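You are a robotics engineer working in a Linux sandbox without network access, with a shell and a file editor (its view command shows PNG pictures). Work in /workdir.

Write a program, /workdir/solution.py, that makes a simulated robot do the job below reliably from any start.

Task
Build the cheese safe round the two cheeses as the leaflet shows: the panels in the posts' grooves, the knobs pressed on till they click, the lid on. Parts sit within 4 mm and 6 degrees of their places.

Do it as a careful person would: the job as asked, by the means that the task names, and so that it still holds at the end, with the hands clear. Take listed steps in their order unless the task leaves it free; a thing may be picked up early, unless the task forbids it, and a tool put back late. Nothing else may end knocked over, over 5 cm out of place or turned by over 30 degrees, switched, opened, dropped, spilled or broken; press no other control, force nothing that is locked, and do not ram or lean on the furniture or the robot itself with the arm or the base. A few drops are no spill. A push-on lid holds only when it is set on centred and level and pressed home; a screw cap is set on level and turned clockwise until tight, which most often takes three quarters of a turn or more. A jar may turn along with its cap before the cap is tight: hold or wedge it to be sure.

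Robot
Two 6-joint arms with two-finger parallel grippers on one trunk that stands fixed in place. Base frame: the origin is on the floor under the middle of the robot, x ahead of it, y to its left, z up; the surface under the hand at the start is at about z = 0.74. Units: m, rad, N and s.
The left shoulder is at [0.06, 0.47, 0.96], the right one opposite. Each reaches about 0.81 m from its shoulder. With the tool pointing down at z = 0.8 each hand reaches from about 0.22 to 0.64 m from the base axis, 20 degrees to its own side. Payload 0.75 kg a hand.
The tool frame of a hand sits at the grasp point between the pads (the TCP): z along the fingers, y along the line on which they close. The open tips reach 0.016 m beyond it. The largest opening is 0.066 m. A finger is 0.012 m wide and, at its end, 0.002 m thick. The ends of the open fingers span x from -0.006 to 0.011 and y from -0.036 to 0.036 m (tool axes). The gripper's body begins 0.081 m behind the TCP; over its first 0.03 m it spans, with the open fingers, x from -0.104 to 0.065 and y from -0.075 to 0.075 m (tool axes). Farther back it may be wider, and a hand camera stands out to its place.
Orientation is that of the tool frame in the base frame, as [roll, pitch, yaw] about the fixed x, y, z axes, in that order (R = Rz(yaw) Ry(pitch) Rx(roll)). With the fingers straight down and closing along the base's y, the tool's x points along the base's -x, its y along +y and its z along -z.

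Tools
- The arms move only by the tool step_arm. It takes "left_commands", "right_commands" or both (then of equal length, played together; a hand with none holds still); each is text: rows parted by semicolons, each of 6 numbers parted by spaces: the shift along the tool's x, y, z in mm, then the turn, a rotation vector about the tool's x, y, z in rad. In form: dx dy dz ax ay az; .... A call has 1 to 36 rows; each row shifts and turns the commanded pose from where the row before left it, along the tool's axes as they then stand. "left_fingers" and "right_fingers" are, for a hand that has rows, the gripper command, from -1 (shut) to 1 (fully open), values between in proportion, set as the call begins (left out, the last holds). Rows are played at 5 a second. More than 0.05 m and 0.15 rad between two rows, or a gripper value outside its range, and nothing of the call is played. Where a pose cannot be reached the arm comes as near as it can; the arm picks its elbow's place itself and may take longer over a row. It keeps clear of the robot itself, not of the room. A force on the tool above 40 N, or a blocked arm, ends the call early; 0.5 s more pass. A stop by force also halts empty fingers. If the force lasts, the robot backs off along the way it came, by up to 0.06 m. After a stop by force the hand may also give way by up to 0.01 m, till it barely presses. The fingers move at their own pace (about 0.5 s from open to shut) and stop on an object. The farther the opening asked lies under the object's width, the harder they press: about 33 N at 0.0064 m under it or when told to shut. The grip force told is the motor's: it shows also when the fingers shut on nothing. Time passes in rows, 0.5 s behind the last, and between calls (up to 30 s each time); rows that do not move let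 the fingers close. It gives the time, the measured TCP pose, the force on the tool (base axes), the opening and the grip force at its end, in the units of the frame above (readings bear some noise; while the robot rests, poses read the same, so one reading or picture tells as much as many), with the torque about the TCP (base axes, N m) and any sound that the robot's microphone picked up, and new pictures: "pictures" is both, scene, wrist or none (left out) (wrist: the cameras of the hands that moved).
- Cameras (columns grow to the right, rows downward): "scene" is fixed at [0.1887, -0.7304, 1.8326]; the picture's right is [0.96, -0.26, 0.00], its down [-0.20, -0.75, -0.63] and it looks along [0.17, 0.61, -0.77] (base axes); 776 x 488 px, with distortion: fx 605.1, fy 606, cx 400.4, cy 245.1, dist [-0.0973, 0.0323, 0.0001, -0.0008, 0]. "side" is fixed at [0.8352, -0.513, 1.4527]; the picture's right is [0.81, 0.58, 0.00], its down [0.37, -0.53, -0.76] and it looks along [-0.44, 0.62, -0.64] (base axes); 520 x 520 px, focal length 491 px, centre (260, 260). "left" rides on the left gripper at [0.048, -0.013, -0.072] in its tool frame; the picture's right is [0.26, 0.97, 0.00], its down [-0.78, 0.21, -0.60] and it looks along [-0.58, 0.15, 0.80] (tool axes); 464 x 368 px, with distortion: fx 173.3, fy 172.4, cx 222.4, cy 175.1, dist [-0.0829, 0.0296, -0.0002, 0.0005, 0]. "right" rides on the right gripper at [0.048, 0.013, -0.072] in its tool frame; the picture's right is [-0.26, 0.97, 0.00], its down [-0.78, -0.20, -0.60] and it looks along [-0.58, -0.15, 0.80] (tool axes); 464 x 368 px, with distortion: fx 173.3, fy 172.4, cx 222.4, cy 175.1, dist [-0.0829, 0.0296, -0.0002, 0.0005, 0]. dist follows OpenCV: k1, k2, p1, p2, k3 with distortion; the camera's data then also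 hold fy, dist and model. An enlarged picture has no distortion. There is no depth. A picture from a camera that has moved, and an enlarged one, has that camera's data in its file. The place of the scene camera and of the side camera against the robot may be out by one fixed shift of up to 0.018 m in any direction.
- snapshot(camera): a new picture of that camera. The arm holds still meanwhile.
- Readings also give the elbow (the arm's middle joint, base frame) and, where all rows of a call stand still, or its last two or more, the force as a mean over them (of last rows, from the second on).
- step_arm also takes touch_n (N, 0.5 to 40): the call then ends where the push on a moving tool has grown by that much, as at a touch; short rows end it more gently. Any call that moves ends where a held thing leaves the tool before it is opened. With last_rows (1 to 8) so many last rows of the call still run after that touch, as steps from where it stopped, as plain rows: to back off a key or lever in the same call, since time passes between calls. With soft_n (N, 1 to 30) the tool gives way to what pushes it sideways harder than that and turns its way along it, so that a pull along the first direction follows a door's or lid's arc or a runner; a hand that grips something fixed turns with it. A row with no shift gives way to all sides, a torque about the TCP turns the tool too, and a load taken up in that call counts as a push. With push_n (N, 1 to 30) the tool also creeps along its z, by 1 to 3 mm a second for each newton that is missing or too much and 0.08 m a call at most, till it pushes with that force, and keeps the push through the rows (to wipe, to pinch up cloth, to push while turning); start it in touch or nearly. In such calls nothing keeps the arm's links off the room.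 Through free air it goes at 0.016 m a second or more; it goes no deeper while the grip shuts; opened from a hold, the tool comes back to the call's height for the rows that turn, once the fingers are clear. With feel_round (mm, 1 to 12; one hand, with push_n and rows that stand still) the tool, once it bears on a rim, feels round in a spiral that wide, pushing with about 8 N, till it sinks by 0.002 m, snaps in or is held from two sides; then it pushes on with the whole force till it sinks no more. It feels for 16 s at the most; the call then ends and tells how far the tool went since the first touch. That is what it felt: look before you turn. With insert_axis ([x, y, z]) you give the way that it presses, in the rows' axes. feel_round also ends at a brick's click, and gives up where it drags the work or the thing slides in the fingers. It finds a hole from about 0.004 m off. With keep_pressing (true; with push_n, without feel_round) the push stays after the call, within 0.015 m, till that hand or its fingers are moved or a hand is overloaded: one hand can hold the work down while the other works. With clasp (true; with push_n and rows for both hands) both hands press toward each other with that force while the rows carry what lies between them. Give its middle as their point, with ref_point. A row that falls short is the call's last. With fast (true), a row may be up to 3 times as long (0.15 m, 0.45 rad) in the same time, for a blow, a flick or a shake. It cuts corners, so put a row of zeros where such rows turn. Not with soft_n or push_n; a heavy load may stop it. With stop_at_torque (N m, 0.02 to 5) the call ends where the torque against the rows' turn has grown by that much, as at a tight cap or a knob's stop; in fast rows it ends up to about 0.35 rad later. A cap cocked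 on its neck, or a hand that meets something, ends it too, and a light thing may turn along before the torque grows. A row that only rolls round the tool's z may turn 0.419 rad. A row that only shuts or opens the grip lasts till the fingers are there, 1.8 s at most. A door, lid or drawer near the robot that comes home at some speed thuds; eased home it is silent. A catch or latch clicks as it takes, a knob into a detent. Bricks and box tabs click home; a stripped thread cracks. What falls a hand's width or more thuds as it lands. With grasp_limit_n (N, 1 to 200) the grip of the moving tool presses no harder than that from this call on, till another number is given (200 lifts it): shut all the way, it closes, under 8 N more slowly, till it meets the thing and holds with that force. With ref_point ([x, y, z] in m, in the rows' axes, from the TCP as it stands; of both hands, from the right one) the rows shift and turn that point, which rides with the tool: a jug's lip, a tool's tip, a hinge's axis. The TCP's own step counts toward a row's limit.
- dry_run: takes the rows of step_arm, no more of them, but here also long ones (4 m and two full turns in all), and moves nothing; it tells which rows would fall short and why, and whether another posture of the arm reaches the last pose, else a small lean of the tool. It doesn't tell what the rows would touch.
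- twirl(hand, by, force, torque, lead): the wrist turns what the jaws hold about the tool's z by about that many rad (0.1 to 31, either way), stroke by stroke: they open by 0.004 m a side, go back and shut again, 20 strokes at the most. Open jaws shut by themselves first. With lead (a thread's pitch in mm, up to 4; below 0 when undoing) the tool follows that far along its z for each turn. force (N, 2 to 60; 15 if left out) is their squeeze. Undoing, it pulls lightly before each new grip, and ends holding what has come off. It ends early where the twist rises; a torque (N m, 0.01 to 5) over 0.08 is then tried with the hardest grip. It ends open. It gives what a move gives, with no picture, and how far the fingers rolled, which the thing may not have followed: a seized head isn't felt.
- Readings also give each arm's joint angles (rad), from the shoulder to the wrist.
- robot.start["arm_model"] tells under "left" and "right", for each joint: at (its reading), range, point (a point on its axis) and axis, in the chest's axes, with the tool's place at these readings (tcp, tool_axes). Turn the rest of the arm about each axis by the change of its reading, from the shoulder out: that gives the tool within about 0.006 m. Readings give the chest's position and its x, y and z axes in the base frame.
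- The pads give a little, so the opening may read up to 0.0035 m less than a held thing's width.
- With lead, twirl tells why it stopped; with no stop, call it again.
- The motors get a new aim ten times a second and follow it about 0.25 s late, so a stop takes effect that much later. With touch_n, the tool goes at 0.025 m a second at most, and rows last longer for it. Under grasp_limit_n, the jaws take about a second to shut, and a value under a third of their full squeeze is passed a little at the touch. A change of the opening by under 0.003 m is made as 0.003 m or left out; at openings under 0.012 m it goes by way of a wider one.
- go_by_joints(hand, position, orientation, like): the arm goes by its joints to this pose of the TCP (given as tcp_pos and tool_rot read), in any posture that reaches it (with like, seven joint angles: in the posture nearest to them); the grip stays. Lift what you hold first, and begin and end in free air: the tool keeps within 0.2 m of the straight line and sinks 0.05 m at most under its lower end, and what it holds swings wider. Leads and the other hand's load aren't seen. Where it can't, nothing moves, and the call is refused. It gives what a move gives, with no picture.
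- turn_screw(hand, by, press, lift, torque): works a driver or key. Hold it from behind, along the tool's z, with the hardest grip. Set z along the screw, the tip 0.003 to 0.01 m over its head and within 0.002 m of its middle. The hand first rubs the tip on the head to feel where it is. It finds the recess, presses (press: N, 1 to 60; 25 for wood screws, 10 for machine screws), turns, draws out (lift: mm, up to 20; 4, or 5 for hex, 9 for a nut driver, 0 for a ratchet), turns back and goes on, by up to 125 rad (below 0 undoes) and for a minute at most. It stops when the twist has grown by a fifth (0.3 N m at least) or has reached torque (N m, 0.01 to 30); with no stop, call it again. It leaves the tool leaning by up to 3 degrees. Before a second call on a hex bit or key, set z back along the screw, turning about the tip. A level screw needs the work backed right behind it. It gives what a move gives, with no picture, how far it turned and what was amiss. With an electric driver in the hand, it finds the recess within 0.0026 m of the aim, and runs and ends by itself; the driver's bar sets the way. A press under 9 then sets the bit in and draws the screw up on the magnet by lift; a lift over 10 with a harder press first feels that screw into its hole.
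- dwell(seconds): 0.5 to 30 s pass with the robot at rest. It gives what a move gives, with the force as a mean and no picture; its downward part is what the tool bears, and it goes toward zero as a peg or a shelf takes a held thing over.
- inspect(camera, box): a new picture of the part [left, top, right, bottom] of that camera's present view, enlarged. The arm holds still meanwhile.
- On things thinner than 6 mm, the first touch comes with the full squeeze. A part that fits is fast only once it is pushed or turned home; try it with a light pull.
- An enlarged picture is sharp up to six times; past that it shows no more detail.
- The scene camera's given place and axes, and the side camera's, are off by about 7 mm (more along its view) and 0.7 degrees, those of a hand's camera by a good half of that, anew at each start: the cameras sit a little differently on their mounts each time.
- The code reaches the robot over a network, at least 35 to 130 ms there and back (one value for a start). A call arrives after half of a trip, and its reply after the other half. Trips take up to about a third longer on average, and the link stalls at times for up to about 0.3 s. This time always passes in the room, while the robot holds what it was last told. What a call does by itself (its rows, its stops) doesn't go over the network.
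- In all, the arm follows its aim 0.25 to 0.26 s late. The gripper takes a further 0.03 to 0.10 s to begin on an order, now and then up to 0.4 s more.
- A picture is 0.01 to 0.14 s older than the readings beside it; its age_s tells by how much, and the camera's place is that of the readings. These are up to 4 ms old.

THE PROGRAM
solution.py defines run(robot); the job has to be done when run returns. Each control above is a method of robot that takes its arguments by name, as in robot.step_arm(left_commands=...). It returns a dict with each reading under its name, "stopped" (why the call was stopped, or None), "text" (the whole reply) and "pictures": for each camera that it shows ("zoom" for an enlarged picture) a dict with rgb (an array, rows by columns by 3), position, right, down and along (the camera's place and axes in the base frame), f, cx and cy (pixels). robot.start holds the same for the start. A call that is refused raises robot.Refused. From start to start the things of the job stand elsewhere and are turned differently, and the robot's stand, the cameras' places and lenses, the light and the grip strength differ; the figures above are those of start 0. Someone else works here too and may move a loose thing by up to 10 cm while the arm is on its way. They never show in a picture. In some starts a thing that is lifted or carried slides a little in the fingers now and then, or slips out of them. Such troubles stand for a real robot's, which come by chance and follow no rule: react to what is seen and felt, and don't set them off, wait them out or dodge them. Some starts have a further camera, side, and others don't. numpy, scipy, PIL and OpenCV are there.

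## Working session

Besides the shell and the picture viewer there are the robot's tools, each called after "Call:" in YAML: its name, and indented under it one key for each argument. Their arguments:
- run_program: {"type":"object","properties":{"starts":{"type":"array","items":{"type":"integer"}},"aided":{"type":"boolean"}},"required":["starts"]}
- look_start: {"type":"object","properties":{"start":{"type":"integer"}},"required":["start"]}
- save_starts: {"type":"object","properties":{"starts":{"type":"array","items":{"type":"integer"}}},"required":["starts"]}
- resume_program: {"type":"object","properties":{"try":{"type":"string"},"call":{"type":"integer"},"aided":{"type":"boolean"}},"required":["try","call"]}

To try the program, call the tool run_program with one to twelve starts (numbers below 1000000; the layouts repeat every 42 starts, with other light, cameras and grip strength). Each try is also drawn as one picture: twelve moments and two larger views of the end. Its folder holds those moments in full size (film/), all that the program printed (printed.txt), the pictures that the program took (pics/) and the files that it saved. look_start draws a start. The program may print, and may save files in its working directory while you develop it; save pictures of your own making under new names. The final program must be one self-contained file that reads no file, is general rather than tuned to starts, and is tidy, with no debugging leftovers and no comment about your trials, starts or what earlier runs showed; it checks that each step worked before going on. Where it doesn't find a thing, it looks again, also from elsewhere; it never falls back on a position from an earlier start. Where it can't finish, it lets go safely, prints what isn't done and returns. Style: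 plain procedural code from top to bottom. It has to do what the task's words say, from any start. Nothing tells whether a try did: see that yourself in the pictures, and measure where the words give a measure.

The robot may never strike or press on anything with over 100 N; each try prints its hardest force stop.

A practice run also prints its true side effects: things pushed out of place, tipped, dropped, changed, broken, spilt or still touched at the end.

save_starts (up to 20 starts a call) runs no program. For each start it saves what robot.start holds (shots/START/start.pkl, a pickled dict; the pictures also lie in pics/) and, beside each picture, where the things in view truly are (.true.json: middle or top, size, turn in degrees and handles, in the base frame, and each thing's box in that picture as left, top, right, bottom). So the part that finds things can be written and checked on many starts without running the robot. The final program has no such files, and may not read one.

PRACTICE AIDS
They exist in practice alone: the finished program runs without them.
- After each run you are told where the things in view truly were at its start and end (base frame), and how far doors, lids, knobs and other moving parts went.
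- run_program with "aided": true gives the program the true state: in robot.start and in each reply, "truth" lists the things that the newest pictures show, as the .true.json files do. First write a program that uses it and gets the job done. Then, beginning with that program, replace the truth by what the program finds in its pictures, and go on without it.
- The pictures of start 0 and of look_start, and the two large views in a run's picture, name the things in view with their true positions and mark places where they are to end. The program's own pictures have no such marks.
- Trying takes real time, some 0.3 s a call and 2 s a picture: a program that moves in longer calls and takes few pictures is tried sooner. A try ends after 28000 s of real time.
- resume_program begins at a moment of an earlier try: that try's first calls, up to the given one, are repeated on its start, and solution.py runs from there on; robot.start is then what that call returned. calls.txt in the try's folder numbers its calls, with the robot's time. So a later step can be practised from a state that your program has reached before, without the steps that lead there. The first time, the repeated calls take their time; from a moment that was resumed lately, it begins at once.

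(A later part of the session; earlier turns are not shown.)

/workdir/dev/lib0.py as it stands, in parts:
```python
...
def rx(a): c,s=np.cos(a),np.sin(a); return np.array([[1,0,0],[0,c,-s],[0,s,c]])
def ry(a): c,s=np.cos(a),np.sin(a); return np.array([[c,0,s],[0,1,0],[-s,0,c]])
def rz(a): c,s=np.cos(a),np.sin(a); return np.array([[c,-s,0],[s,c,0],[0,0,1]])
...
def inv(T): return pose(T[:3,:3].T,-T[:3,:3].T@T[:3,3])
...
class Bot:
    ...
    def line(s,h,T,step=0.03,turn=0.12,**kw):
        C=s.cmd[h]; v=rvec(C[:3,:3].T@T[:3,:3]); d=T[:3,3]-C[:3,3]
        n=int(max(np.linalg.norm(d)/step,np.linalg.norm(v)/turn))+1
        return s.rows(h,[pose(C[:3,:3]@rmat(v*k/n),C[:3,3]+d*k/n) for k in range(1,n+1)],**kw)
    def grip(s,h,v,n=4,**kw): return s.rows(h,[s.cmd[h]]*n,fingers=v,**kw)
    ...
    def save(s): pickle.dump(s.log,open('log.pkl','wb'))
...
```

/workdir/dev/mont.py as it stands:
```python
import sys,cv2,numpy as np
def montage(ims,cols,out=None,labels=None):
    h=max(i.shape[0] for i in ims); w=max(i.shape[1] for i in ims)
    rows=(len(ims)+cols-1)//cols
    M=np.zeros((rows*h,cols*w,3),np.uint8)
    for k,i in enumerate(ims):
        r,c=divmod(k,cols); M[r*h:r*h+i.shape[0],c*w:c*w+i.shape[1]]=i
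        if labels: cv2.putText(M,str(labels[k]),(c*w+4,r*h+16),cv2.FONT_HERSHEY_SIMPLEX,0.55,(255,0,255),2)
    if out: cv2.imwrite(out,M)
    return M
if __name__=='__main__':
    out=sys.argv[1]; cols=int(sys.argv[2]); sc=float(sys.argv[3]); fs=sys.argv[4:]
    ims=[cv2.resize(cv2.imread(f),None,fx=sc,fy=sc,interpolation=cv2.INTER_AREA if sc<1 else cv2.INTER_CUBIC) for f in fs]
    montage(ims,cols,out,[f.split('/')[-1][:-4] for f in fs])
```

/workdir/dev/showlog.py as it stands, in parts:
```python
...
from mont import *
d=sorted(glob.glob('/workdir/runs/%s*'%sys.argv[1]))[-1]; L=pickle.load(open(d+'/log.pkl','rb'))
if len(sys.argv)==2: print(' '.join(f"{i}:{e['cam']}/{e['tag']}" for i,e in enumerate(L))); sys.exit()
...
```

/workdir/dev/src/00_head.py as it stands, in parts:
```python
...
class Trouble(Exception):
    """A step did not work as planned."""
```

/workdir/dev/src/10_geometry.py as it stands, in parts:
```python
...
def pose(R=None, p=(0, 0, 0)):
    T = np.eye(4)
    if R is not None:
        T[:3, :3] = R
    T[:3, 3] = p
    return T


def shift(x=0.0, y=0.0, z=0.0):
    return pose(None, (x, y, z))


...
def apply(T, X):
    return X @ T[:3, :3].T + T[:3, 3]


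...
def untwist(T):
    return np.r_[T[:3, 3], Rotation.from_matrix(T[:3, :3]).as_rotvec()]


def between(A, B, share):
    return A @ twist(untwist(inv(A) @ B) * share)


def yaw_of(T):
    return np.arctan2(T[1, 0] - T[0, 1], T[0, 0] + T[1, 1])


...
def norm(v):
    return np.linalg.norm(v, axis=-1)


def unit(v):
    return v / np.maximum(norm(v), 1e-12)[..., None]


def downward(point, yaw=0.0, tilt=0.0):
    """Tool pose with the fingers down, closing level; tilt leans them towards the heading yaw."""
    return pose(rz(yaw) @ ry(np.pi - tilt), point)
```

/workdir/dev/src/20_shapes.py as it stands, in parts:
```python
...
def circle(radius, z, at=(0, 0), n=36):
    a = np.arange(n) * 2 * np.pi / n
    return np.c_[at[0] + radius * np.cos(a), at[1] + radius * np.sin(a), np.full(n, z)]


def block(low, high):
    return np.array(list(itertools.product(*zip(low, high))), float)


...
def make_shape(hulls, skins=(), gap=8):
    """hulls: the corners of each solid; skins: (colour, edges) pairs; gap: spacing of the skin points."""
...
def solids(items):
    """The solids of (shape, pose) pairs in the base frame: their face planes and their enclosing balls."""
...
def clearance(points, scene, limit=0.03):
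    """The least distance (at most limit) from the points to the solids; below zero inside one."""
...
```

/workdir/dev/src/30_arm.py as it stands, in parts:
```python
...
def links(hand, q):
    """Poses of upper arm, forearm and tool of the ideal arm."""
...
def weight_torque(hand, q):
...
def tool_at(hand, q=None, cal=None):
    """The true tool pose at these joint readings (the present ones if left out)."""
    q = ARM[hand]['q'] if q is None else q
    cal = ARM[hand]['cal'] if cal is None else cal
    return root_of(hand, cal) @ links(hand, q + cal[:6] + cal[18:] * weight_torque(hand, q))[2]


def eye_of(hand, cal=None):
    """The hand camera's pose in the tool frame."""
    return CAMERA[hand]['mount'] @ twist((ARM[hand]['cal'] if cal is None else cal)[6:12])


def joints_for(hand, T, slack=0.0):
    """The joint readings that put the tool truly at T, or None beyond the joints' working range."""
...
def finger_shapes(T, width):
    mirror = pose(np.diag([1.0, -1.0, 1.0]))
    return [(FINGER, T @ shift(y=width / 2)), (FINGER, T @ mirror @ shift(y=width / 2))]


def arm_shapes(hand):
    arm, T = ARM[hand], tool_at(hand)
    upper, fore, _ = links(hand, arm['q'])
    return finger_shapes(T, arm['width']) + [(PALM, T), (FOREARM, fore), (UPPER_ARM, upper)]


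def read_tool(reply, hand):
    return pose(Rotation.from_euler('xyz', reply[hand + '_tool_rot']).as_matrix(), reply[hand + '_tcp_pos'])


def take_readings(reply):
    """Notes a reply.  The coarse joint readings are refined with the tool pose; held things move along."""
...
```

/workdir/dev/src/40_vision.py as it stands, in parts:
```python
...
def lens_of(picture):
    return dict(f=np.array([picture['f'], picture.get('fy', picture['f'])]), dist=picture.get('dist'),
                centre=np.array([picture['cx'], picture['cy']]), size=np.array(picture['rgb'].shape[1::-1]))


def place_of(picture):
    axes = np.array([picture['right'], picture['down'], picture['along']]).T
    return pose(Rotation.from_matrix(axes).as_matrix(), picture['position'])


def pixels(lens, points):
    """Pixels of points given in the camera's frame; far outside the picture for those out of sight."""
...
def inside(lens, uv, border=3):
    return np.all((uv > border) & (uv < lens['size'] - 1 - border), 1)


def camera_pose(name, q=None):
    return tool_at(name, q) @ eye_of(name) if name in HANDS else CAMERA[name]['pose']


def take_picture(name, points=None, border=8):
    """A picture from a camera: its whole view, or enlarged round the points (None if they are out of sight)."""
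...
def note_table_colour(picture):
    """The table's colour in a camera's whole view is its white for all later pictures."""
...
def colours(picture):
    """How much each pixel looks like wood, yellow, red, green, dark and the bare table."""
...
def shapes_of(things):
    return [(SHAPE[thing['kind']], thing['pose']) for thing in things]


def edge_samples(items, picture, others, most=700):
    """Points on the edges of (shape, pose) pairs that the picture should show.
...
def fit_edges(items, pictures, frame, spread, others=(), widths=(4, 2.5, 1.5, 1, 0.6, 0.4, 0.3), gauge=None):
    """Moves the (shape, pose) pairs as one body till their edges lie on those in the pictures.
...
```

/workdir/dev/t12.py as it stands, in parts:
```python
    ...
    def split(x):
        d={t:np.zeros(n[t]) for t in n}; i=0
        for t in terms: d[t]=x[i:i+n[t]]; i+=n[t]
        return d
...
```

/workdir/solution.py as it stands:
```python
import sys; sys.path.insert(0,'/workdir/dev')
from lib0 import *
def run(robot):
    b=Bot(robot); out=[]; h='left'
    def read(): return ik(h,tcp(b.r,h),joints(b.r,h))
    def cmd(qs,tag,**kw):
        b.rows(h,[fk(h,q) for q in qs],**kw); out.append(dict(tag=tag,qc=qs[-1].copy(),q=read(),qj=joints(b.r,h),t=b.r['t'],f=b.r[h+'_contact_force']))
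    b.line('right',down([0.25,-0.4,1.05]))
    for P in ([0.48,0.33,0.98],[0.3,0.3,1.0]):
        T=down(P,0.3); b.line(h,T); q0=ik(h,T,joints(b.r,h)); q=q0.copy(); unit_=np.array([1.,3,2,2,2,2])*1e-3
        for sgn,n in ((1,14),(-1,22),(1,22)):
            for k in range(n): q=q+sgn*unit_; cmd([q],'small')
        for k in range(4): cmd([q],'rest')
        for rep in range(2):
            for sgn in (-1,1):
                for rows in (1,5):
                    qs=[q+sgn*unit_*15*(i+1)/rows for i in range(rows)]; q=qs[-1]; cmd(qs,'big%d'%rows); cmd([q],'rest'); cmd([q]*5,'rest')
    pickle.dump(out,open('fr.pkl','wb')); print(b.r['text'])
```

```bash
cd /workdir/dev/src && cat > 45_search.py <<'E'
# ---------------------------------------------------------------- searching by colour

CELL = 2.5 * MM
WHOLE_TABLE = (0.18, -0.62, 0.84, 0.88)
TINT = dict(base=WOOD, frame=WOOD, post=WOOD, panel=GREEN, lid=GREEN, saucer=RED, knob=RED, cheese=YELLOW)


def around(point, reach):
    return point[0] - reach, point[1] - reach, point[0] + reach, point[1] + reach


def layer(pictures, tint, z, area):
    """For a level grid at height z: from -1 where some view sees past it to 1 where all views show the colour."""
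    x, y = np.meshgrid(np.arange(area[0], area[2], CELL), np.arange(area[1], area[3], CELL))
    points = np.c_[x.ravel(), y.ravel(), np.full(x.size, z)]
    yes, no = np.zeros(x.size), np.zeros(x.size)
    for picture in pictures:
        uv = pixels(picture['lens'], apply(inv(picture['pose']), points))
        seen = np.flatnonzero(inside(picture['lens'], uv, 0))
        u, v = np.round(uv[seen]).astype(int).T
        c = colours(picture)[v, u]
        yes[seen] += c[:, tint]
        no[seen] += 3 * c[:, BARE] + 0.3 * c[:, DARK] + 0.7 * (c[:, :DARK].max(1) - c[:, tint])
    return ((yes - no) / (yes + no + 0.5)).reshape(x.shape).astype(np.float32)


def stencil(items, z):
    """A cut through shapes that stand round the origin: positive within them, negative on a rim outside."""
    planes, balls = solids(items)
    n = int(max(norm(apply(T, shape['corners'])[:, :2]).max() for shape, T in items) / CELL) + 6
    x, y = np.meshgrid(*[np.arange(-n, n + 1) * CELL] * 2)
    points = np.stack([x, y, np.full(x.shape, z), np.ones(x.shape)], 2)
    distance = np.min([(points @ faces.T).max(2) for faces in planes], 0)
    within = distance < 0.5 * MM
    gap = cv2.distanceTransform((~within).astype(np.uint8), cv2.DIST_L2, 3) * CELL
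    rim = (gap > 4 * MM) & (gap < 12 * MM)
    return (within / within.sum() - rim / rim.sum()).astype(np.float32)


def search(cuts, pictures, area, yaws, count=1, apart=0.03):
    """Where shapes fit the colours best, as (score up to 1, level pose) pairs.

    cuts: (colour, height, stencil) triples; the pose carries the stencils' origin to the place found.
    """
    pad = max(len(cut) for _, _, cut in cuts) // 2
    wide = np.array(area) + np.array([-1, -1, 1, 1]) * pad * CELL
    layers = [layer(pictures, tint, z, wide) for tint, z, _ in cuts]
    scores = []
    for yaw in yaws:
        total = 0
        for image, (_, _, cut) in zip(layers, cuts):
            turn = cv2.getRotationMatrix2D((len(cut) // 2, len(cut) // 2), -np.degrees(yaw), 1)
            total = total + cv2.filter2D(image, -1, cv2.warpAffine(cut, turn, cut.shape))
        scores.append(total[pad:-pad, pad:-pad] / (2 * len(cuts)))
    best, which, found = np.max(scores, 0), np.argmax(scores, 0), []
    for _ in range(count):
        j, i = np.unravel_index(best.argmax(), best.shape)
        found.append((float(best[j, i]), pose(rz(yaws[which[j, i]]), (area[0] + i * CELL, area[1] + j * CELL, 0))))
        cv2.circle(best, (int(i), int(j)), int(apart / CELL), -1, -1)
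    return found


def cuts_of(things, origin=np.eye(4)):
    """Colour cuts through each kind among the things, with the given level pose as their origin."""
    cuts = []
    for kind in sorted({thing['kind'] for thing in things} & set(TINT)):
        items = [(shape, inv(origin) @ T) for shape, T in shapes_of([t for t in things if t['kind'] == kind])]
        heights = apply(items[0][1], items[0][0]['corners'])[:, 2]
        shares = dict(base=[0.2], lid=[0.3], saucer=[0.15], post=[0.45, 0.75], panel=[0.92]).get(kind, [0.5])
        for z in heights.min() + np.ptp(heights) * np.array(shares):
            cuts.append((TINT[kind], z, stencil(items, z)))
    return cuts
E
cat > 50_motion.py <<'E'
# ---------------------------------------------------------------- moving

PARK = {'left': downward((0.22, 0.56, 1.08), 0.3), 'right': downward((0.22, -0.56, 1.08), -0.3)}


def friction_lag(hand, q, way):
    """How far the command has to lead each joint that moves the given way (1 or -1)."""
    load = abs(weight_torque(hand, q)[1])
    ahead = np.array([0.003, 0.008 - 0.0017 * load, 0.004, 0.004, 0.004, 0.004]) + ARM[hand]['lag'][0]
    back = np.array([-0.003, -0.014 - 0.0037 * load, -0.011, -0.004, -0.004, -0.004]) + ARM[hand]['lag'][1]
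    return np.where(way > 0, ahead, back)


def send(hand, aims, fingers=None, **options):
    """Commands a series of joint aims, one row each.  Tells whether they were all played."""
    arm, rows = ARM[hand], []
    last = arm['command']
    for aim in aims:
        T = links(hand, aim)[2]
        whole = untwist(inv(last) @ T)
        n = int(max(norm(whole[:3]) / 0.048, norm(whole[3:]) / 0.145)) + 1
        rows += [between(last, T, (k + 1) / n) for k in range(n)]
        last = T
    if fingers is not None:
        options[hand + '_fingers'] = float(np.clip(2 * fingers / OPENING - 1, -1, 1))
    for first in range(0, len(rows), 36):
        poses = [arm['command']] + rows[first:first + 36]
        steps = [untwist(inv(A) @ B) for A, B in zip(poses, poses[1:])]
        options[hand + '_commands'] = ';'.join('%.4f %.4f %.4f %.6f %.6f %.6f' % (*s[:3] / MM, *s[3:]) for s in steps)
        reply = take_readings(LINK['robot'].step_arm(**options))
        if reply['stopped']:
            arm.update(command=read_tool(reply, hand), aim=arm['q'])
            return False
        arm['command'] = poses[-1]
    arm['aim'] = aims[-1]
    return True


def anchor(hand, q):
    """Goes by joints to q; after that the robot's commanded pose is known exactly."""
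    T = links(hand, q)[2]
    take_readings(LINK['robot'].go_by_joints(
        hand=hand, position=T[:3, 3].tolist(), orientation=Rotation.from_matrix(T[:3, :3]).as_euler('xyz').tolist(),
        like=np.insert(q, 2, 0).tolist()))
    ARM[hand].update(command=T, aim=q)


def follow(hand, path, learn=True, **options):
    """Moves through joint vectors, one a row, leading each joint by its friction.  Tells whether it got through."""
    arm = ARM[hand]
    start = mark = arm['q']
    aim, way, aims = arm['aim'], np.zeros(6), []
    for q in path:
        moves = np.abs(q - mark) > 0.0008
        way = np.where(moves, np.sign(q - mark), way)
        lag = friction_lag(hand, q, way)
        if len(path) == 1:
            lag = way * np.maximum(way * lag - 0.0015, way * (aim - mark))
        aim, mark = np.where(moves, q + lag, aim), np.where(moves, q, mark)
        aims.append(aim)
    if not send(hand, aims + [aim], **options):
        return False
    if learn:
        surplus = np.clip(aim - arm['q'] - friction_lag(hand, arm['q'], way), -0.008, 0.008)
        for side, sign in enumerate((1, -1)):
            arm['lag'][side] += 0.3 * surplus * ((way == sign) & (np.abs(arm['q'] - start) > 0.004))
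    return True


def rest(hand, rows=1, **options):
    return send(hand, [ARM[hand]['aim']] * rows, **options)


def travel_of(hand, a, b):
    """Roughly how far the hand and what it holds sweep between two joint vectors."""
    return float(norm((a - b) * (0.5, 0.55, 0.45, 0.25, 0.3, 0.17)))


def straight(hand, A, B, step):
    """Joint vectors along the straight line from one tool pose to another, or None if it leaves the reach."""
    whole = untwist(inv(A) @ B)
    n = int(max(norm(whole[:3]), 0.2 * norm(whole[3:])) / step) + 1
    path = [joints_for(hand, between(A, B, (k + 1) / n), 0.08) for k in range(n)]
    return None if any(q is None for q in path) else path


def glide(hand, T, step=0.012, **options):
    """Moves the tool straight to T.  Tells whether it got through without a stop."""
    path = straight(hand, tool_at(hand), T, step)
    if path is None:
        raise Trouble('a straight move is out of reach')
    return follow(hand, path, **options)


def settle(hand, T, points=np.zeros((1, 3)), within=0.8 * MM, tries=5):
    """Nudges the joints till the given points of the tool frame lie where they do with the tool at T."""
    for _ in range(tries):
        miss = (apply(tool_at(hand), points) - apply(T, points)) * (1, 1, 0.6)
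        if norm(miss).max() < within or not glide(hand, T):
            return


# ---------------------------------------------------------------- keeping clear

def obstacles(hand, leave_out=()):
    """The solids that a hand has to keep clear of."""
    things = [t for t in THINGS if t is not ARM[hand]['held'] and not any(t is s for s in leave_out)]
    return solids(shapes_of(things) + list(ROOM.values()) + arm_shapes(OTHER[hand]))


def hand_points(width, load=None, grip=None):
    """Skin points in the tool frame: of the hand at this opening, and of a thing held at the pose grip."""
    items = finger_shapes(np.eye(4), width) + [(PALM, np.eye(4))]
    if load is not None:
        items.append((SHAPE[load['kind']], grip))
    return np.concatenate([apply(T, shape['points']) for shape, T in items])


def room_at(hand, q, points, scene):
    forearm = apply(links(hand, q)[1], FOREARM['points'])
    return min(clearance(apply(tool_at(hand, q), points), scene), clearance(forearm, scene))


def find_route(hand, goal, width):
    """Joint vectors to pass on straight joint moves that lead clear of everything to goal."""
    arm, scene = ARM[hand], obstacles(hand)
    points = hand_points(width, arm['held'], arm['grip'])
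    ends = [(q, room_at(hand, q, points, scene)) for q in (arm['q'], goal)]

    def clear(a, b):
        n = int(travel_of(hand, a, b) / 0.015) + 1
        for share in sorted(np.arange(1, n + 1) / n, key=lambda s: (s * 7.3) % 1):
            q = a + (b - a) * share
            need = min([0.022] + [room - 0.002 + 0.15 * travel_of(hand, q, end) for end, room in ends])
            if room_at(hand, q, points, scene) < need:
                return False
        return True

    if clear(arm['q'], goal):
        return [goal]
    trees, random = ([[arm['q']]], [[goal]]), np.random.default_rng(0)
    for attempt in range(400):
        own, other = trees[attempt % 2], trees[1 - attempt % 2]
        branch = own[random.integers(len(own))] if attempt > 40 else own[0]
        T = tool_at(hand, branch[-1])
        step = random.uniform((-0.03, -0.03, 0.02), (0.03, 0.03, 0.18))
        step += unit((SHOULDER[hand] - T[:3, 3]) * (1, 1, 0)) * random.uniform(-0.02, 0.12) * (attempt > 6)
        q = joints_for(hand, shift(*step) @ T)
        if q is None or not clear(branch[-1], q):
            continue
        own.append(branch + [q])
        for match in sorted(other, key=lambda b: travel_of(hand, q, b[-1]) - 3 * tool_at(hand, b[-1])[2, 3])[:2]:
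            if clear(q, match[-1]):
                route = own[-1] + match[::-1]
                return (route[::-1] if attempt % 2 else route)[1:]
    raise Trouble('no free way for the %s arm' % hand)


def travel(hand, T, fingers=None):
    """Takes the tool through free air to T, setting off and arriving gently."""
    arm, goal = ARM[hand], joints_for(hand, T, 0.05)
    if goal is None:
        raise Trouble('out of reach for the %s arm' % hand)
    route = np.array([arm['q']] + find_route(hand, goal, max(arm['width'], fingers or 0)))
    marks = np.r_[0, np.cumsum([travel_of(hand, a, b) + 1e-9 for a, b in zip(route, route[1:])])]
    path, done = [], 0.0
    while done < marks[-1]:
        done += min(0.024 if arm['held'] else 0.034, 0.006 + 0.6 * done, 0.005 + 0.45 * (marks[-1] - done))
        path.append(np.array([np.interp(done, marks, column) for column in route.T]))
    if not follow(hand, path, fingers=fingers):
        raise Trouble('the %s arm was stopped: %s' % (hand, LINK['reply']['stopped']))
    if travel_of(hand, arm['q'], goal) > 0.025:
        anchor(hand, arm['q'])
        raise Trouble('the %s arm did not arrive' % hand)


def park(hand):
    if norm(tool_at(hand)[:3, 3] - PARK[hand][:3, 3]) > 0.05:
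        travel(hand, PARK[hand])
E
cat > 60_calibrate.py <<'E'
# ---------------------------------------------------------------- calibration

def box_shape(low, high):
    return make_shape([block(low, high) / MM], gap=1000), np.eye(4)


def set_up(robot):
    """Notes the start readings and the cameras, and brings both arms to known commands, clear of the table."""
    for state in (LINK, ARM, CAMERA, THINGS, ROOM):
        state.clear()
    LINK['robot'] = robot
    for hand in HANDS:
        ARM[hand] = dict(cal=np.zeros(24), lag=np.zeros((2, 6)), held=None, grip=None)
    take_readings(robot.start)
    for name, picture in robot.start['pictures'].items():
        CAMERA[name] = dict(lens=lens_of(picture), pose=place_of(picture))
    for hand in HANDS:
        CAMERA[hand]['mount'] = inv(links(hand, ARM[hand]['q'])[2]) @ CAMERA[hand].pop('pose')
    ROOM.update(table=box_shape((0.2, -1, 0), (1.2, 1.2, TABLE)), stand=box_shape((-0.5, -1, 0), (0.18, 1, 0.85)),
                unknown=box_shape((0.2, -1, 0), (1.2, 1.2, TABLE + 0.19)), leaflet=box_shape((0.76, -0.3, 0), (1.2, 0.7, 1.3)))
    for hand in HANDS:
        T = tool_at(hand)
        anchor(hand, joints_for(hand, shift(z=max(0.0, 1.04 - T[2, 3])) @ T, 0.2))
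    for hand in HANDS:
        travel(hand, PARK[hand], OPENING)


def gaze(eye, target, hand, roll, aside=0.0, ahead=0.14):
    """A tool pose with its camera at eye and the target in the part of the picture that the fingers leave free."""
    view = unit(target - eye)
    across = unit(np.cross(view, rz(roll)[:, 0]))
    R = np.array([np.cross(across, view), across, view]).T @ rz(np.pi) @ rx(aside) @ ry(ahead)
    return pose(R, eye - R @ eye_of(hand)[:3, 3])


def base_sighting(name, wide, guess, reach, yaws):
    """Finds the base in a camera's whole view and measures it in an enlarged one, without trusting the camera's place."""
    base = dict(kind='base', pose=shift(z=TABLE))
    options = []
    for _, place in search(cuts_of([base]), [wide], around(guess, reach), yaws, 2 if reach > 0.2 else 1, 0.1):
        for quarter in range(2 if reach > 0.2 else 1):
            T = place @ pose(rz(quarter * np.pi / 2)) @ base['pose']
            fit = fit_edges([(SHAPE['base'], T)], [wide], T, [0.02] * 3 + [0.1] * 3, widths=(9, 6, 4, 2.5, 1.5, 1))
            options.append((fit['match'] * fit['colour'], fit['motion'] @ T))
    T = max(options, key=lambda option: option[0])[1]
    close = take_picture(name, apply(T, SHAPE['base']['corners']))
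    if close is None:
        return None
    fit = fit_edges([(SHAPE['base'], T)], [close], T, [0.02] * 3 + [0.1] * 3, widths=(2.5, 1.5, 1, 0.6, 0.4, 0.3, 0.3))
    if fit['match'] < 0.5 or fit['colour'] < 0.5 or fit['count'] < 150:
        return None
    spread = np.linalg.inv(fit['info'] + np.eye(6)) + np.diag(np.repeat([0.3 * MM, 0.001], 3) ** 2)
    return dict(q=wide['q'], seen=inv(close['pose']) @ fit['motion'] @ T, weight=np.linalg.cholesky(np.linalg.inv(spread)).T)


def solve_calibration(hand, sightings, base, base_free):
    """Fits the arm's calibration, and if free the base's place, to the sightings.  Gives the base and the misfit."""
    spread = np.r_[CALIBRATION_SPREAD, np.array([0.05, 0.05, 0.3]) if base_free else np.full(3, 1e-6)]
    placed = lambda x: base @ pose(rz(x[26]), (x[24], x[25], 0))

    def misfit(x):
        to_base, eye = inv(placed(x)), eye_of(hand, x[:24])
        return np.array([s['weight'] @ untwist(to_base @ tool_at(hand, s['q'], x[:24]) @ eye @ s['seen']) for s in sightings])

    x = least_squares(lambda x: np.r_[misfit(x).ravel(), x / spread], np.r_[ARM[hand]['cal'], 0, 0, 0],
                      loss='soft_l1', f_scale=2, x_scale=spread, max_nfev=15, ftol=1e-3).x
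    ARM[hand]['cal'] = x[:24]
    return placed(x), float(np.median(norm(misfit(x))))


def calibration_views(hand, base, count):
    """Joint vectors, as unlike each other as can be, from which the hand's camera sees the base."""
    random, scene, points, options = np.random.default_rng(1), obstacles(hand), hand_points(OPENING), []
    for _ in range(3000):
        eye = random.uniform((0.2, base[1, 3] - 0.45, 1.04), (0.6, base[1, 3] + 0.4, 1.2))
        if unit(eye - base[:3, 3])[2] > 0.62 and len(options) < 150:
            T = gaze(eye, base[:3, 3], hand, *random.uniform((-np.pi, -0.45, 0.05), (np.pi, 0.45, 0.25)))
            q = joints_for(hand, T, -0.1)
            if q is not None and abs(q[3]) < 1.3 and T[2, 2] < -0.5 and room_at(hand, q, points, scene) > 0.025:
                options.append(q)
    weight, chosen, ordered = np.array([2, 2, 2, 1.5, 1.5, 0.6]), [ARM[hand]['q']], [ARM[hand]['q']]
    while options and len(chosen) <= count:
        chosen.append(max(options, key=lambda q: norm((np.array(chosen) - q) * weight).min()))
    del chosen[0]
    while chosen:
        ordered.append(chosen.pop(int(np.argmin(norm(np.array(chosen) - ordered[-1])))))
    return ordered[1:]


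def first_sight():
    """Looks for the base with the left hand's camera from one place after another."""
    for x, y, ahead in ((0.38, 0.16, 0.46), (0.34, 0.0, 0.46), (0.40, 0.34, 0.48), (0.30, -0.02, 0.44)):
        target = np.array([ahead, y - 0.04, TABLE])
        travel('left', gaze(np.array([x, y + 0.06, 1.16]), target, 'left', 0.0))
        rest('left')
        wide = take_picture('left')
        note_table_colour(wide)
        sighting = base_sighting('left', wide, target, 0.3, np.radians(np.arange(0, 90, 4)))
        if sighting:
            T = wide['pose'] @ sighting['seen']
            return sighting, pose(rz(yaw_of(T)), (T[0, 3], T[1, 3], TABLE))
    raise Trouble('the base is not in sight')


def calibrate():
    """Calibrates both arms and the fixed cameras against the base.  Gives its pose and the whole views taken."""
    sighting, base = first_sight()
    yaws, views = np.radians(np.arange(-12, 13, 4)), []
    for hand, sightings in (('left', [sighting]), ('right', [])):
        if sightings:
            base = solve_calibration(hand, sightings, base, True)[0]
        for q in calibration_views(hand, base, 11):
            travel(hand, tool_at(hand, q))
            rest(hand)
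            views.append(take_picture(hand))
            if 'white' not in CAMERA[hand]:
                note_table_colour(views[-1])
            sighting = base_sighting(hand, views[-1], base[:3, 3], 0.09, yaw_of(base) + yaws)
            if sighting:
                sightings.append(sighting)
                base, misfit = solve_calibration(hand, sightings, base, hand == 'left')
        park(hand)
        if len(sightings) < 6 or misfit > 8:
            raise Trouble('the %s arm could not be calibrated' % hand)
    for view in views:
        view['pose'] = camera_pose(view['name'], view['q'])
    for name in [name for name in CAMERA if name not in HANDS]:
        wide = take_picture(name)
        note_table_colour(wide)
        sighting = base_sighting(name, wide, base[:3, 3], 0.06, yaw_of(base) + yaws)
        if sighting and norm(untwist(inv(wide['pose']) @ base @ inv(sighting['seen']))) < 0.07:
            wide['pose'] = CAMERA[name]['pose'] = base @ inv(sighting['seen'])
            views.append(wide)
        else:
            del CAMERA[name]
    return base, views
E
cd .. && cat > build.py <<'E'
import glob,sys
src='\n\n'.join(open(f).read().rstrip()+'\n' for f in sorted(glob.glob('/workdir/dev/src/[0-9]*.py')))
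open('/workdir/dev/sol.py','w').write(src)
if len(sys.argv)>1 and sys.argv[1]!='final': src+='\n\n'+open('/workdir/dev/tail.py').read()+'\n'+open('/workdir/dev/'+sys.argv[1]).read()
open('/workdir/solution.py','w').write(src)
print(len(src.splitlines()),'lines')
E
cat > tail.py <<'E'
# ======== development tail (not part of the final program)
import pickle, time, sys, copy, os
np.set_printoptions(linewidth=200,suppress=True,precision=2)
_LOG=open('log.txt','a'); _DUMP=open('dump.pkl','ab'); _N=dict(call=0,pic=0,t0=time.time(),truth={})
def log(*a): print('%4d %4.0f'%(_N['call'],LINK.get('reply',{}).get('t',0)),*a,file=_LOG,flush=True)
def dump(tag,**kw): pickle.dump(dict(tag=tag,call=_N['call'],**kw),_DUMP); _DUMP.flush()
def slim(p):
    if p is None: return None
    return dict(name=p['name'],id=p.get('id'),lens=p['lens'],pose=p['pose'],q=p['q'],robot=[T for s,T in p['robot']])
class Rec:
    def __init__(s,r): s._r=r; s.start=r.start; s.Refused=r.Refused
    def __getattr__(s,n):
        f=getattr(s._r,n)
        def g(**kw):
            r=f(**kw); _N['call']+=1
            if r.get('truth'): _N['truth']=r['truth']
            extra=[l for l in r['text'].split('\n') if l and not l.startswith(('t:','left_','right_','chest','left joints','right joints'))] if n not in('snapshot','inspect') else []
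            if r.get('stopped') or extra: log('   !',n,r.get('stopped'),' / '.join(extra)[:300])
            return r
        return g
def wrap(name,after=None,before=None):
    f=globals()[name]
    def g(*a,**k):
        if before: before(*a,**k)
        r=f(*a,**k)
        if after: after(r,*a,**k)
        return r
    globals()[name]=g
def _pic(p,*a,**k):
    if p is None: return
    _N['pic']+=1; p['id']=_N['call']; cv2.imwrite('p%04d.png'%p['id'],p['rgb'][:,:,::-1],[cv2.IMWRITE_PNG_COMPRESSION,1]); dump('pic',pic=slim(p),truth=_N['truth'],things=copy.deepcopy(THINGS),width={h:ARM[h]['width'] for h in HANDS})
wrap('take_picture',_pic)
_KIND={id(v):k for k,v in SHAPE.items()}
def _fit(r,items,pictures,frame,spread,others=(),**k):
    dump('fit',items=[(_KIND[id(s)],T) for s,T in items],pics=[slim(p) for p in pictures],frame=frame,spread=spread,others=[(_KIND[id(s)],T) for s,T in others],kw=k,res=r)
wrap('fit_edges',_fit)
def state(): return copy.deepcopy(dict(ARM=ARM,CAMERA=CAMERA,THINGS=THINGS,ROOM=ROOM))
E
cat > x_cal.py <<'E'
wrap('solve_calibration',lambda r,h,s,*a:log('cal',h,len(s),'misfit %.1f'%r[1],r[0][:2,3]*1000,'%.1f'%np.degrees(yaw_of(r[0]))))
wrap('base_sighting',lambda r,n,*a:log('sight',n,r is not None))
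wrap('travel',lambda r,h,T,*a,**k:log('travel',h,untwist(inv(T)@tool_at(h))*1000,ARM[h]['lag'].ravel()*1000))
def run(robot):
    set_up(Rec(robot)); base,views=calibrate()
    for h in HANDS: log(h,ARM[h]['cal']*1000)
    dump('views',views=[slim(v) for v in views],state=state(),base=base); print('cpu',time.process_time(),'wall',time.time()-_N['t0'],list(CAMERA))
    for h,P in (('left',(0.42,0.2,1.05)),('right',(0.4,-0.25,1.05))):
        for yaw,tilt,w in ((0,0,.066),(1.57,0,.066),(-0.8,0.3,.066),(0.8,0.8,.066),(2.2*-TURN[h],0,.066),(-1.2*-TURN[h],1.1,.066),(0.3,1.2,.066),(0,0,0.0),(1.57,0,0.0)):
            T=downward(P,yaw,tilt)
            try: travel(h,T,w)
            except Trouble as e: log(e); continue
            rest(h,3)
            for n in CAMERA:
                if n not in HANDS:
                    p=take_picture(n,apply(tool_at(h),block((-.13,-.09,-.24),(.1,.09,.03))))
                    if p: dump('grip',pic=slim(p),tool=tool_at(h),hand=h,width=ARM[h]['width'])
        for w in (0.066,0.026,0.006):
            rest(h,4,fingers=w); p=take_picture(h); dump('own',pic=slim(p),tool=tool_at(h),hand=h,width=ARM[h]['width'])
        park(h)
E
python build.py x_cal.py && cd /tmp && time python -c "
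import sys; sys.path.insert(0,'/workdir/dev')
import sol
for k,s in list(sol.SHAPE.items())+[('f',sol.FINGER),('palm',sol.PALM),('fore',sol.FOREARM)]: print(k,len(s['points']),len(s['edges']),len(s['planes']))
"
```

```text
1044 lines
base 594 568 9
frame 288 40 4
post 382 252 6
panel 163 32 1
lid 355 348 5
saucer 142 396 17
post_rack 78 12 1
panel_rack 198 12 1
cheese 387 324 4
knob 67 252 3
f 484 0 2
palm 406 0 3
fore 106 0 1
real	0m0.563s
user	0m0.616s
sys	0m0.066s
```

Call:
run_program:
  starts: [0,6,13]
  aided: true

```text
start 0: the program ran to its end; ended at 361 s after 195 calls; force stops 0; side effects: none; picture: runs/009_start0/film.png
truly, at the start (base frame, m): cheese safe base middle [0.492, 0.131, 0.754], turned -85.0 degrees; grooved corner post middle [0.38, 0.468, 0.823], turned -93.0 degrees; grooved corner post middle [0.378, 0.413, 0.823], turned 177.0 degrees; grooved corner post middle [0.375, 0.357, 0.823], turned 177.0 degrees; grooved corner post middle [0.373, 0.301, 0.823], turned -3.0 degrees; gauze panel middle [0.32, -0.134, 0.802], turned -80.0 degrees; gauze panel middle [0.362, -0.127, 0.802], turned -80.0 degrees; gauze panel middle [0.403, -0.12, 0.802], turned -80.0 degrees; gauze panel middle [0.444, -0.113, 0.802], turned -80.0 degrees; small clay saucer middle [0.419, 0.563, 0.75], turned -66.0 degrees; small hard cheese middle [0.398, -0.279, 0.762], turned -89.0 degrees; small clay saucer middle [0.544, 0.625, 0.75], turned -128.0 degrees; small hard cheese middle [0.533, -0.235, 0.762], turned 165.0 degrees; top frame middle [0.546, 0.386, 0.746], turned 82.0 degrees; green safe lid middle [0.595, -0.102, 0.758], turned -89.0 degrees; red corner knob middle [0.302, 0.061, 0.751], turned -39.0 degrees
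truly, at the end (base frame, m): cheese safe base middle [0.492, 0.131, 0.754], turned -85.0 degrees; grooved corner post middle [0.38, 0.468, 0.823], turned -93.0 degrees; grooved corner post middle [0.378, 0.413, 0.823], turned 177.0 degrees; grooved corner post middle [0.375, 0.357, 0.823], turned 177.0 degrees; grooved corner post middle [0.373, 0.301, 0.823], turned -3.0 degrees; gauze panel middle [0.32, -0.134, 0.802], turned -80.0 degrees; gauze panel middle [0.362, -0.127, 0.802], turned -80.0 degrees; gauze panel middle [0.403, -0.12, 0.802], turned -80.0 degrees; gauze panel middle [0.444, -0.113, 0.802], turned -80.0 degrees; small clay saucer middle [0.419, 0.563, 0.75], turned -66.0 degrees; small hard cheese middle [0.398, -0.279, 0.762], turned -89.0 degrees; small clay saucer middle [0.544, 0.625, 0.75], turned -128.0 degrees; small hard cheese middle [0.533, -0.235, 0.762], turned 165.0 degrees; top frame middle [0.546, 0.386, 0.746], turned 82.0 degrees; green safe lid middle [0.595, -0.102, 0.758], turned -89.0 degrees; red corner knob middle [0.302, 0.061, 0.751], turned -39.0 degrees
cpu 10.131805431 wall 128.9426851272583 ['scene', 'right', 'left', 'side']

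start 6: the program ran to its end; ended at 368 s after 195 calls; force stops 0; side effects: none; picture: runs/009_start6/film.png
truly, at the start (base frame, m): cheese safe base middle [0.524, 0.152, 0.754], turned 93.0 degrees; grooved corner post middle [0.327, 0.514, 0.823], turned -88.0 degrees; grooved corner post middle [0.329, 0.458, 0.823], turned -178.0 degrees; grooved corner post middle [0.33, 0.402, 0.823], turned -178.0 degrees; grooved corner post middle [0.332, 0.346, 0.823], turned 2.0 degrees; gauze panel middle [0.329, -0.124, 0.802], turned -76.0 degrees; gauze panel middle [0.37, -0.113, 0.802], turned -76.0 degrees; gauze panel middle [0.411, -0.103, 0.802], turned -76.0 degrees; gauze panel middle [0.451, -0.092, 0.802], turned -76.0 degrees; small clay saucer middle [0.448, 0.611, 0.75], turned 22.0 degrees; small hard cheese middle [0.402, -0.333, 0.762], turned -133.0 degrees; small clay saucer middle [0.334, 0.703, 0.75], turned 103.0 degrees; small hard cheese middle [0.701, -0.246, 0.762], turned 94.0 degrees; top frame middle [0.501, 0.393, 0.746], turned -88.0 degrees; green safe lid middle [0.58, -0.078, 0.758], turned -90.0 degrees; red corner knob middle [0.327, 0.18, 0.751], turned -125.0 degrees
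truly, at the end (base frame, m): cheese safe base middle [0.524, 0.152, 0.754], turned 93.0 degrees; grooved corner post middle [0.327, 0.514, 0.823], turned -88.0 degrees; grooved corner post middle [0.329, 0.458, 0.823], turned -178.0 degrees; grooved corner post middle [0.33, 0.402, 0.823], turned -178.0 degrees; grooved corner post middle [0.332, 0.346, 0.823], turned 2.0 degrees; gauze panel middle [0.329, -0.124, 0.802], turned -76.0 degrees; gauze panel middle [0.37, -0.113, 0.802], turned -76.0 degrees; gauze panel middle [0.411, -0.103, 0.802], turned -76.0 degrees; gauze panel middle [0.451, -0.092, 0.802], turned -76.0 degrees; small clay saucer middle [0.448, 0.611, 0.75], turned 22.0 degrees; small hard cheese middle [0.402, -0.333, 0.762], turned -133.0 degrees; small clay saucer middle [0.334, 0.703, 0.75], turned 103.0 degrees; small hard cheese middle [0.701, -0.246, 0.762], turned 94.0 degrees; top frame middle [0.501, 0.393, 0.746], turned -88.0 degrees; green safe lid middle [0.58, -0.078, 0.758], turned -90.0 degrees; red corner knob middle [0.327, 0.18, 0.751], turned -125.0 degrees
cpu 10.426627922 wall 126.95697140693665 ['scene', 'right', 'left', 'side']

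start 13: the program ran to its end; ended at 356 s after 177 calls; force stops 0; side effects: none; picture: runs/009_start13/film.png
truly, at the start (base frame, m): cheese safe base middle [0.487, 0.106, 0.754], turned -90.0 degrees; grooved corner post middle [0.368, 0.444, 0.823], turned -95.0 degrees; grooved corner post middle [0.363, 0.388, 0.823], turned 175.0 degrees; grooved corner post middle [0.358, 0.332, 0.823], turned 175.0 degrees; grooved corner post middle [0.353, 0.276, 0.823], turned -5.0 degrees; gauze panel middle [0.329, -0.119, 0.802], turned -91.0 degrees; gauze panel middle [0.371, -0.12, 0.802], turned -91.0 degrees; gauze panel middle [0.413, -0.121, 0.802], turned -91.0 degrees; gauze panel middle [0.455, -0.121, 0.802], turned -91.0 degrees; small clay saucer middle [0.444, 0.622, 0.75], turned 122.0 degrees; small hard cheese middle [0.51, -0.298, 0.762], turned -170.0 degrees; small clay saucer middle [0.65, 0.547, 0.75], turned 91.0 degrees; small hard cheese middle [0.426, -0.393, 0.762], turned 124.0 degrees; top frame middle [0.537, 0.338, 0.746], turned -91.0 degrees; green safe lid middle [0.586, -0.146, 0.758], turned -87.0 degrees; red corner knob middle [0.353, 0.134, 0.751], turned 127.0 degrees
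truly, at the end (base frame, m): cheese safe base middle [0.487, 0.106, 0.754], turned -90.0 degrees; grooved corner post middle [0.368, 0.444, 0.823], turned -95.0 degrees; grooved corner post middle [0.363, 0.388, 0.823], turned 175.0 degrees; grooved corner post middle [0.358, 0.332, 0.823], turned 175.0 degrees; grooved corner post middle [0.353, 0.276, 0.823], turned -5.0 degrees; gauze panel middle [0.329, -0.119, 0.802], turned -91.0 degrees; gauze panel middle [0.371, -0.12, 0.802], turned -91.0 degrees; gauze panel middle [0.413, -0.121, 0.802], turned -91.0 degrees; gauze panel middle [0.455, -0.121, 0.802], turned -91.0 degrees; small clay saucer middle [0.444, 0.622, 0.75], turned 122.0 degrees; small hard cheese middle [0.51, -0.298, 0.762], turned -170.0 degrees; small clay saucer middle [0.65, 0.547, 0.75], turned 91.0 degrees; small hard cheese middle [0.426, -0.393, 0.762], turned 124.0 degrees; top frame middle [0.537, 0.338, 0.746], turned -91.0 degrees; green safe lid middle [0.586, -0.146, 0.758], turned -87.0 degrees; red corner knob middle [0.353, 0.134, 0.751], turned 127.0 degrees
cpu 10.235026531 wall 123.52786946296692 ['scene', 'right', 'left']
```

```bash
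cd /workdir/runs && grep -v "sight\|travel" 009_start0/log.txt | cut -c1-220 | head -40; grep travel 009_start0/log.txt | cut -c1-150 | sed -n '1~5p'; for s in 6 13; do grep "False\|cal.* 1[12] mis\|!" 009_start$s/log.txt | cut -c1-200; done
```

```text
   8   23 cal left 1 misfit 0.1 [496.96 137.  ] 97.0
  12   29 cal left 2 misfit 0.5 [491.12 132.35] 94.5
  16   35 cal left 3 misfit 0.6 [492.62 131.28] 94.6
  20   43 cal left 4 misfit 0.6 [492.85 131.06] 94.7
  24   49 cal left 5 misfit 0.9 [493.06 131.29] 94.8
  28   55 cal left 6 misfit 1.0 [493.22 130.94] 94.8
  32   62 cal left 7 misfit 1.4 [493.15 130.67] 94.8
  37   79 cal left 8 misfit 1.5 [493.31 130.6 ] 94.8
  41   87 cal left 9 misfit 1.5 [493.4  130.57] 94.8
  45   94 cal left 10 misfit 1.4 [493.51 130.53] 94.8
  49  100 cal left 11 misfit 1.4 [493.54 130.5 ] 94.8
  53  106 cal left 12 misfit 1.5 [494.07 129.9 ] 94.8
  62  126 cal right 1 misfit 0.2 [494.07 129.9 ] 94.8
  70  140 cal right 2 misfit 0.8 [494.07 129.9 ] 94.8
  74  146 cal right 3 misfit 0.9 [494.07 129.9 ] 94.8
  78  151 cal right 4 misfit 0.9 [494.07 129.9 ] 94.8
  82  157 cal right 5 misfit 1.2 [494.07 129.9 ] 94.8
  87  168 cal right 6 misfit 1.2 [494.07 129.9 ] 94.8
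  92  180 cal right 7 misfit 1.2 [494.07 129.9 ] 94.8
  96  187 cal right 8 misfit 1.6 [494.07 129.9 ] 94.8
 100  194 cal right 9 misfit 1.5 [494.07 129.9 ] 94.8
 105  202 left [ -0.01   4.5   -0.86   0.23 -10.58 -40.96   0.44  -3.61  -4.62  -3.33  -0.93  -0.31  -0.01   0.02   0.83  -1.98  -1.15   0.    -0.    -0.14   0.19   0.53   1.51   0.3 ]
 105  202 right [ 23.64   9.65  -6.21 -75.29  -4.73  45.41  -0.5   -2.38   4.36   5.15   7.25   5.71  -2.09   2.66   0.67  -7.05  -5.76   0.82  -0.     0.43  -1.73  -2.28   0.27   0.84]
   3    8 travel left [ 1.42 -0.07  0.78  0.95  4.91  2.17] [ 0.    0.   -1.09  0.   -1.05  0.    0.35  0.49  0.    0.    0.    1.  ]
  17   42 travel left [ 0.69  1.29  1.89 -5.4  -0.27  0.51] [ 0.45  0.44 -2.77  2.07 -0.98 -0.6   0.78  0.16 -0.36  0.21 -1.7   1.  ]
  38   86 travel left [ 0.28 -0.78  0.29 -3.63 -0.27 -2.71] [-0.46  1.07 -4.75  1.82  1.   -2.39  1.37  1.81 -2.73 -0.72 -1.01  0.42]
  55  119 travel right [ 0.71  0.05 -0.4   1.17  2.67  1.17] [-0.04  0.4  -0.31  0.79  0.   -1.19  1.29 -0.66 -0.01  0.6  -0.01  2.31]
  75  150 travel right [ 0.9   1.34  0.23 -4.19  1.35  2.98] [ 0.71  1.69 -2.39  0.98 -0.45 -0.83  2.21 -1.33 -0.18  0.21  0.76  3.  ]
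  97  194 travel right [ 0.63  0.99  0.9  -5.36  1.11 -1.94] [ 1.82  2.64 -4.06  0.24  0.5   1.57  2.58 -2.46 -2.23 -2.36  1.27  2.19]
 118  229 travel left [ 0.91 -0.31  0.42  2.35  5.99  1.17] [ 0.19  1.05 -5.56  0.73  1.74 -1.11  0.29  2.86 -5.61  1.04  3.8  -0.25]
 140  267 travel left [-1.6  -1.19 -0.23  2.85 -4.95 -2.69] [ 0.46  0.96 -4.58  2.81  2.53 -1.97  0.73  2.22 -6.68  0.46  3.17 -0.75]
 163  307 travel right [ 1.22  1.46  0.6  -5.74  0.74 -0.05] [ 2.19  2.43 -5.39 -4.56  0.96  2.12  3.86 -1.9  -1.3  -2.15  2.15  5.4 ]
 185  348 travel right [ 0.05 -0.34 -0.76 -1.28 -1.74  3.93] [ 1.68  0.06 -4.98 -4.54  1.58  0.36  3.79 -2.37 -1.56  0.94  1.12  4.84]
  49   99 cal left 11 misfit 1.3 [527.25 157.07] 92.9
  53  106 cal left 12 misfit 1.3 [527.32 157.04] 92.9
  79  159 sight right False
  48   90 cal left 11 misfit 1.5 [483.67 102.15] 90.1
  52   97 cal left 12 misfit 1.5 [483.64 102.06] 90.1
  83  162 sight right False
 105  196 sight side False
```

```bash
cd /workdir/dev && cat > ld.py <<'E'
import sys,pickle,glob,copy,cv2,numpy as np,time
sys.path.insert(0,'/workdir/dev')
import sol
from sol import *
from mont import montage
np.set_printoptions(linewidth=200,suppress=True,precision=2)
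def rundir(n): return sorted(glob.glob('/workdir/runs/%s'%n if '_start' in n else '/workdir/runs/*_start%s'%n))[-1]
def load(n):
    d=rundir(n); f=open(d+'/dump.pkl','rb'); out=[]
    while True:
        try: e=pickle.load(f); e['dir']=d; out.append(e)
        except (EOFError,pickle.UnpicklingError): return out
def restore(st):
    st=copy.deepcopy(st)
    for k in ('ARM','CAMERA','ROOM'): getattr(sol,k).clear(); getattr(sol,k).update(st[k])
    sol.THINGS[:]=st['THINGS']
def full(p,d):
    p=dict(p); p['rgb']=cv2.imread('%s/p%04d.png'%(d,p['id']))[:,:,::-1].copy(); p['blurred']={}
    p['robot']=list(zip([FINGER,FINGER,PALM,FOREARM,UPPER_ARM]*2,p['robot'])); return p
def overlay(p,items,others=(),sc=1,im=None,col=(255,255,0)):
    im=cv2.resize(p['rgb'][:,:,::-1],None,fx=sc,fy=sc,interpolation=cv2.INTER_CUBIC).copy() if im is None else im
    if items:
        X,uv,n,t=edge_samples(list(items),p,list(others),3000)
        for u in (uv+.5)*sc-.5: cv2.circle(im,(int(round(u[0]*16)),int(round(u[1]*16))),9,col,-1,cv2.LINE_AA,4)
    return im
def wire(p,shape,T,im,sc=1,col=(0,255,255)):
    for u in (pixels(p['lens'],apply(inv(p['pose'])@T,shape['points']))+.5)*sc-.5:
        if abs(u).max()<5000: cv2.circle(im,(int(round(u[0]*16)),int(round(u[1]*16))),9,col,-1,cv2.LINE_AA,4)
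E
cat > t14.py <<'E'
from ld import *
R=0.002; xs=np.arange(-.17,.12,R); ys=np.arange(-.09,.09,R); zs=np.arange(-.25,.03,R)
G=np.stack(np.meshgrid(xs,ys,zs,indexing='ij'),-1).reshape(-1,3).astype(np.float32); rows=[]
for h in HANDS:
    bg=np.zeros(len(G),np.int16); n=0; live=np.arange(len(G))
    for s in ('0','6','13'):
        D=load('009_start'+s)
        for e in D:
            if e['tag']=='grip' and e['hand']==h and e['width']>.06:
                p=full(e['pic'],e['dir']); uv=pixels(p['lens'],apply(inv(p['pose'])@e['tool'],G[live])); ok=inside(p['lens'],uv,0); u,v=np.round(uv[ok]).astype(int).T
                g=cv2.GaussianBlur(p['rgb'],(0,0),1).max(2); bg[live[ok]]+=g[v,u]>105; n+=1; live=live[bg[live]<4]
    V=(bg<3).reshape(len(xs),len(ys),len(zs)); np.save(f'vox_{h}.npy',V); print(n,V.sum())
    ims=[]
    for ax,a in ((1,xs),(0,ys)):
        m=V.sum(ax).T; im=cv2.resize(np.where(m>0,np.clip(170-m*4,0,255),255).astype(np.uint8),None,fx=4,fy=4,interpolation=cv2.INTER_NEAREST); im=cv2.cvtColor(im,cv2.COLOR_GRAY2BGR)
        for t in np.arange(-.24,.12,.02):
            u=int((t-a[0])/R*4+2); v=int((t-zs[0])/R*4+2); c=(0,0,255) if abs(t)<1e-6 else (255,190,120)
            cv2.line(im,(u,0),(u,600),c); cv2.line(im,(0,v),(600,v),c); cv2.putText(im,'%d'%round(t*1000),(u+1,10),0,.33,(0,0,200)); cv2.putText(im,'%d'%round(t*1000),(1,v-1),0,.33,(0,0,200))
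        ims.append(im)
    rows.append(np.hstack(ims))
cv2.imwrite('m1.png',np.vstack(rows))
E
python t14.py
```

```text
35 82432
35 93370
```

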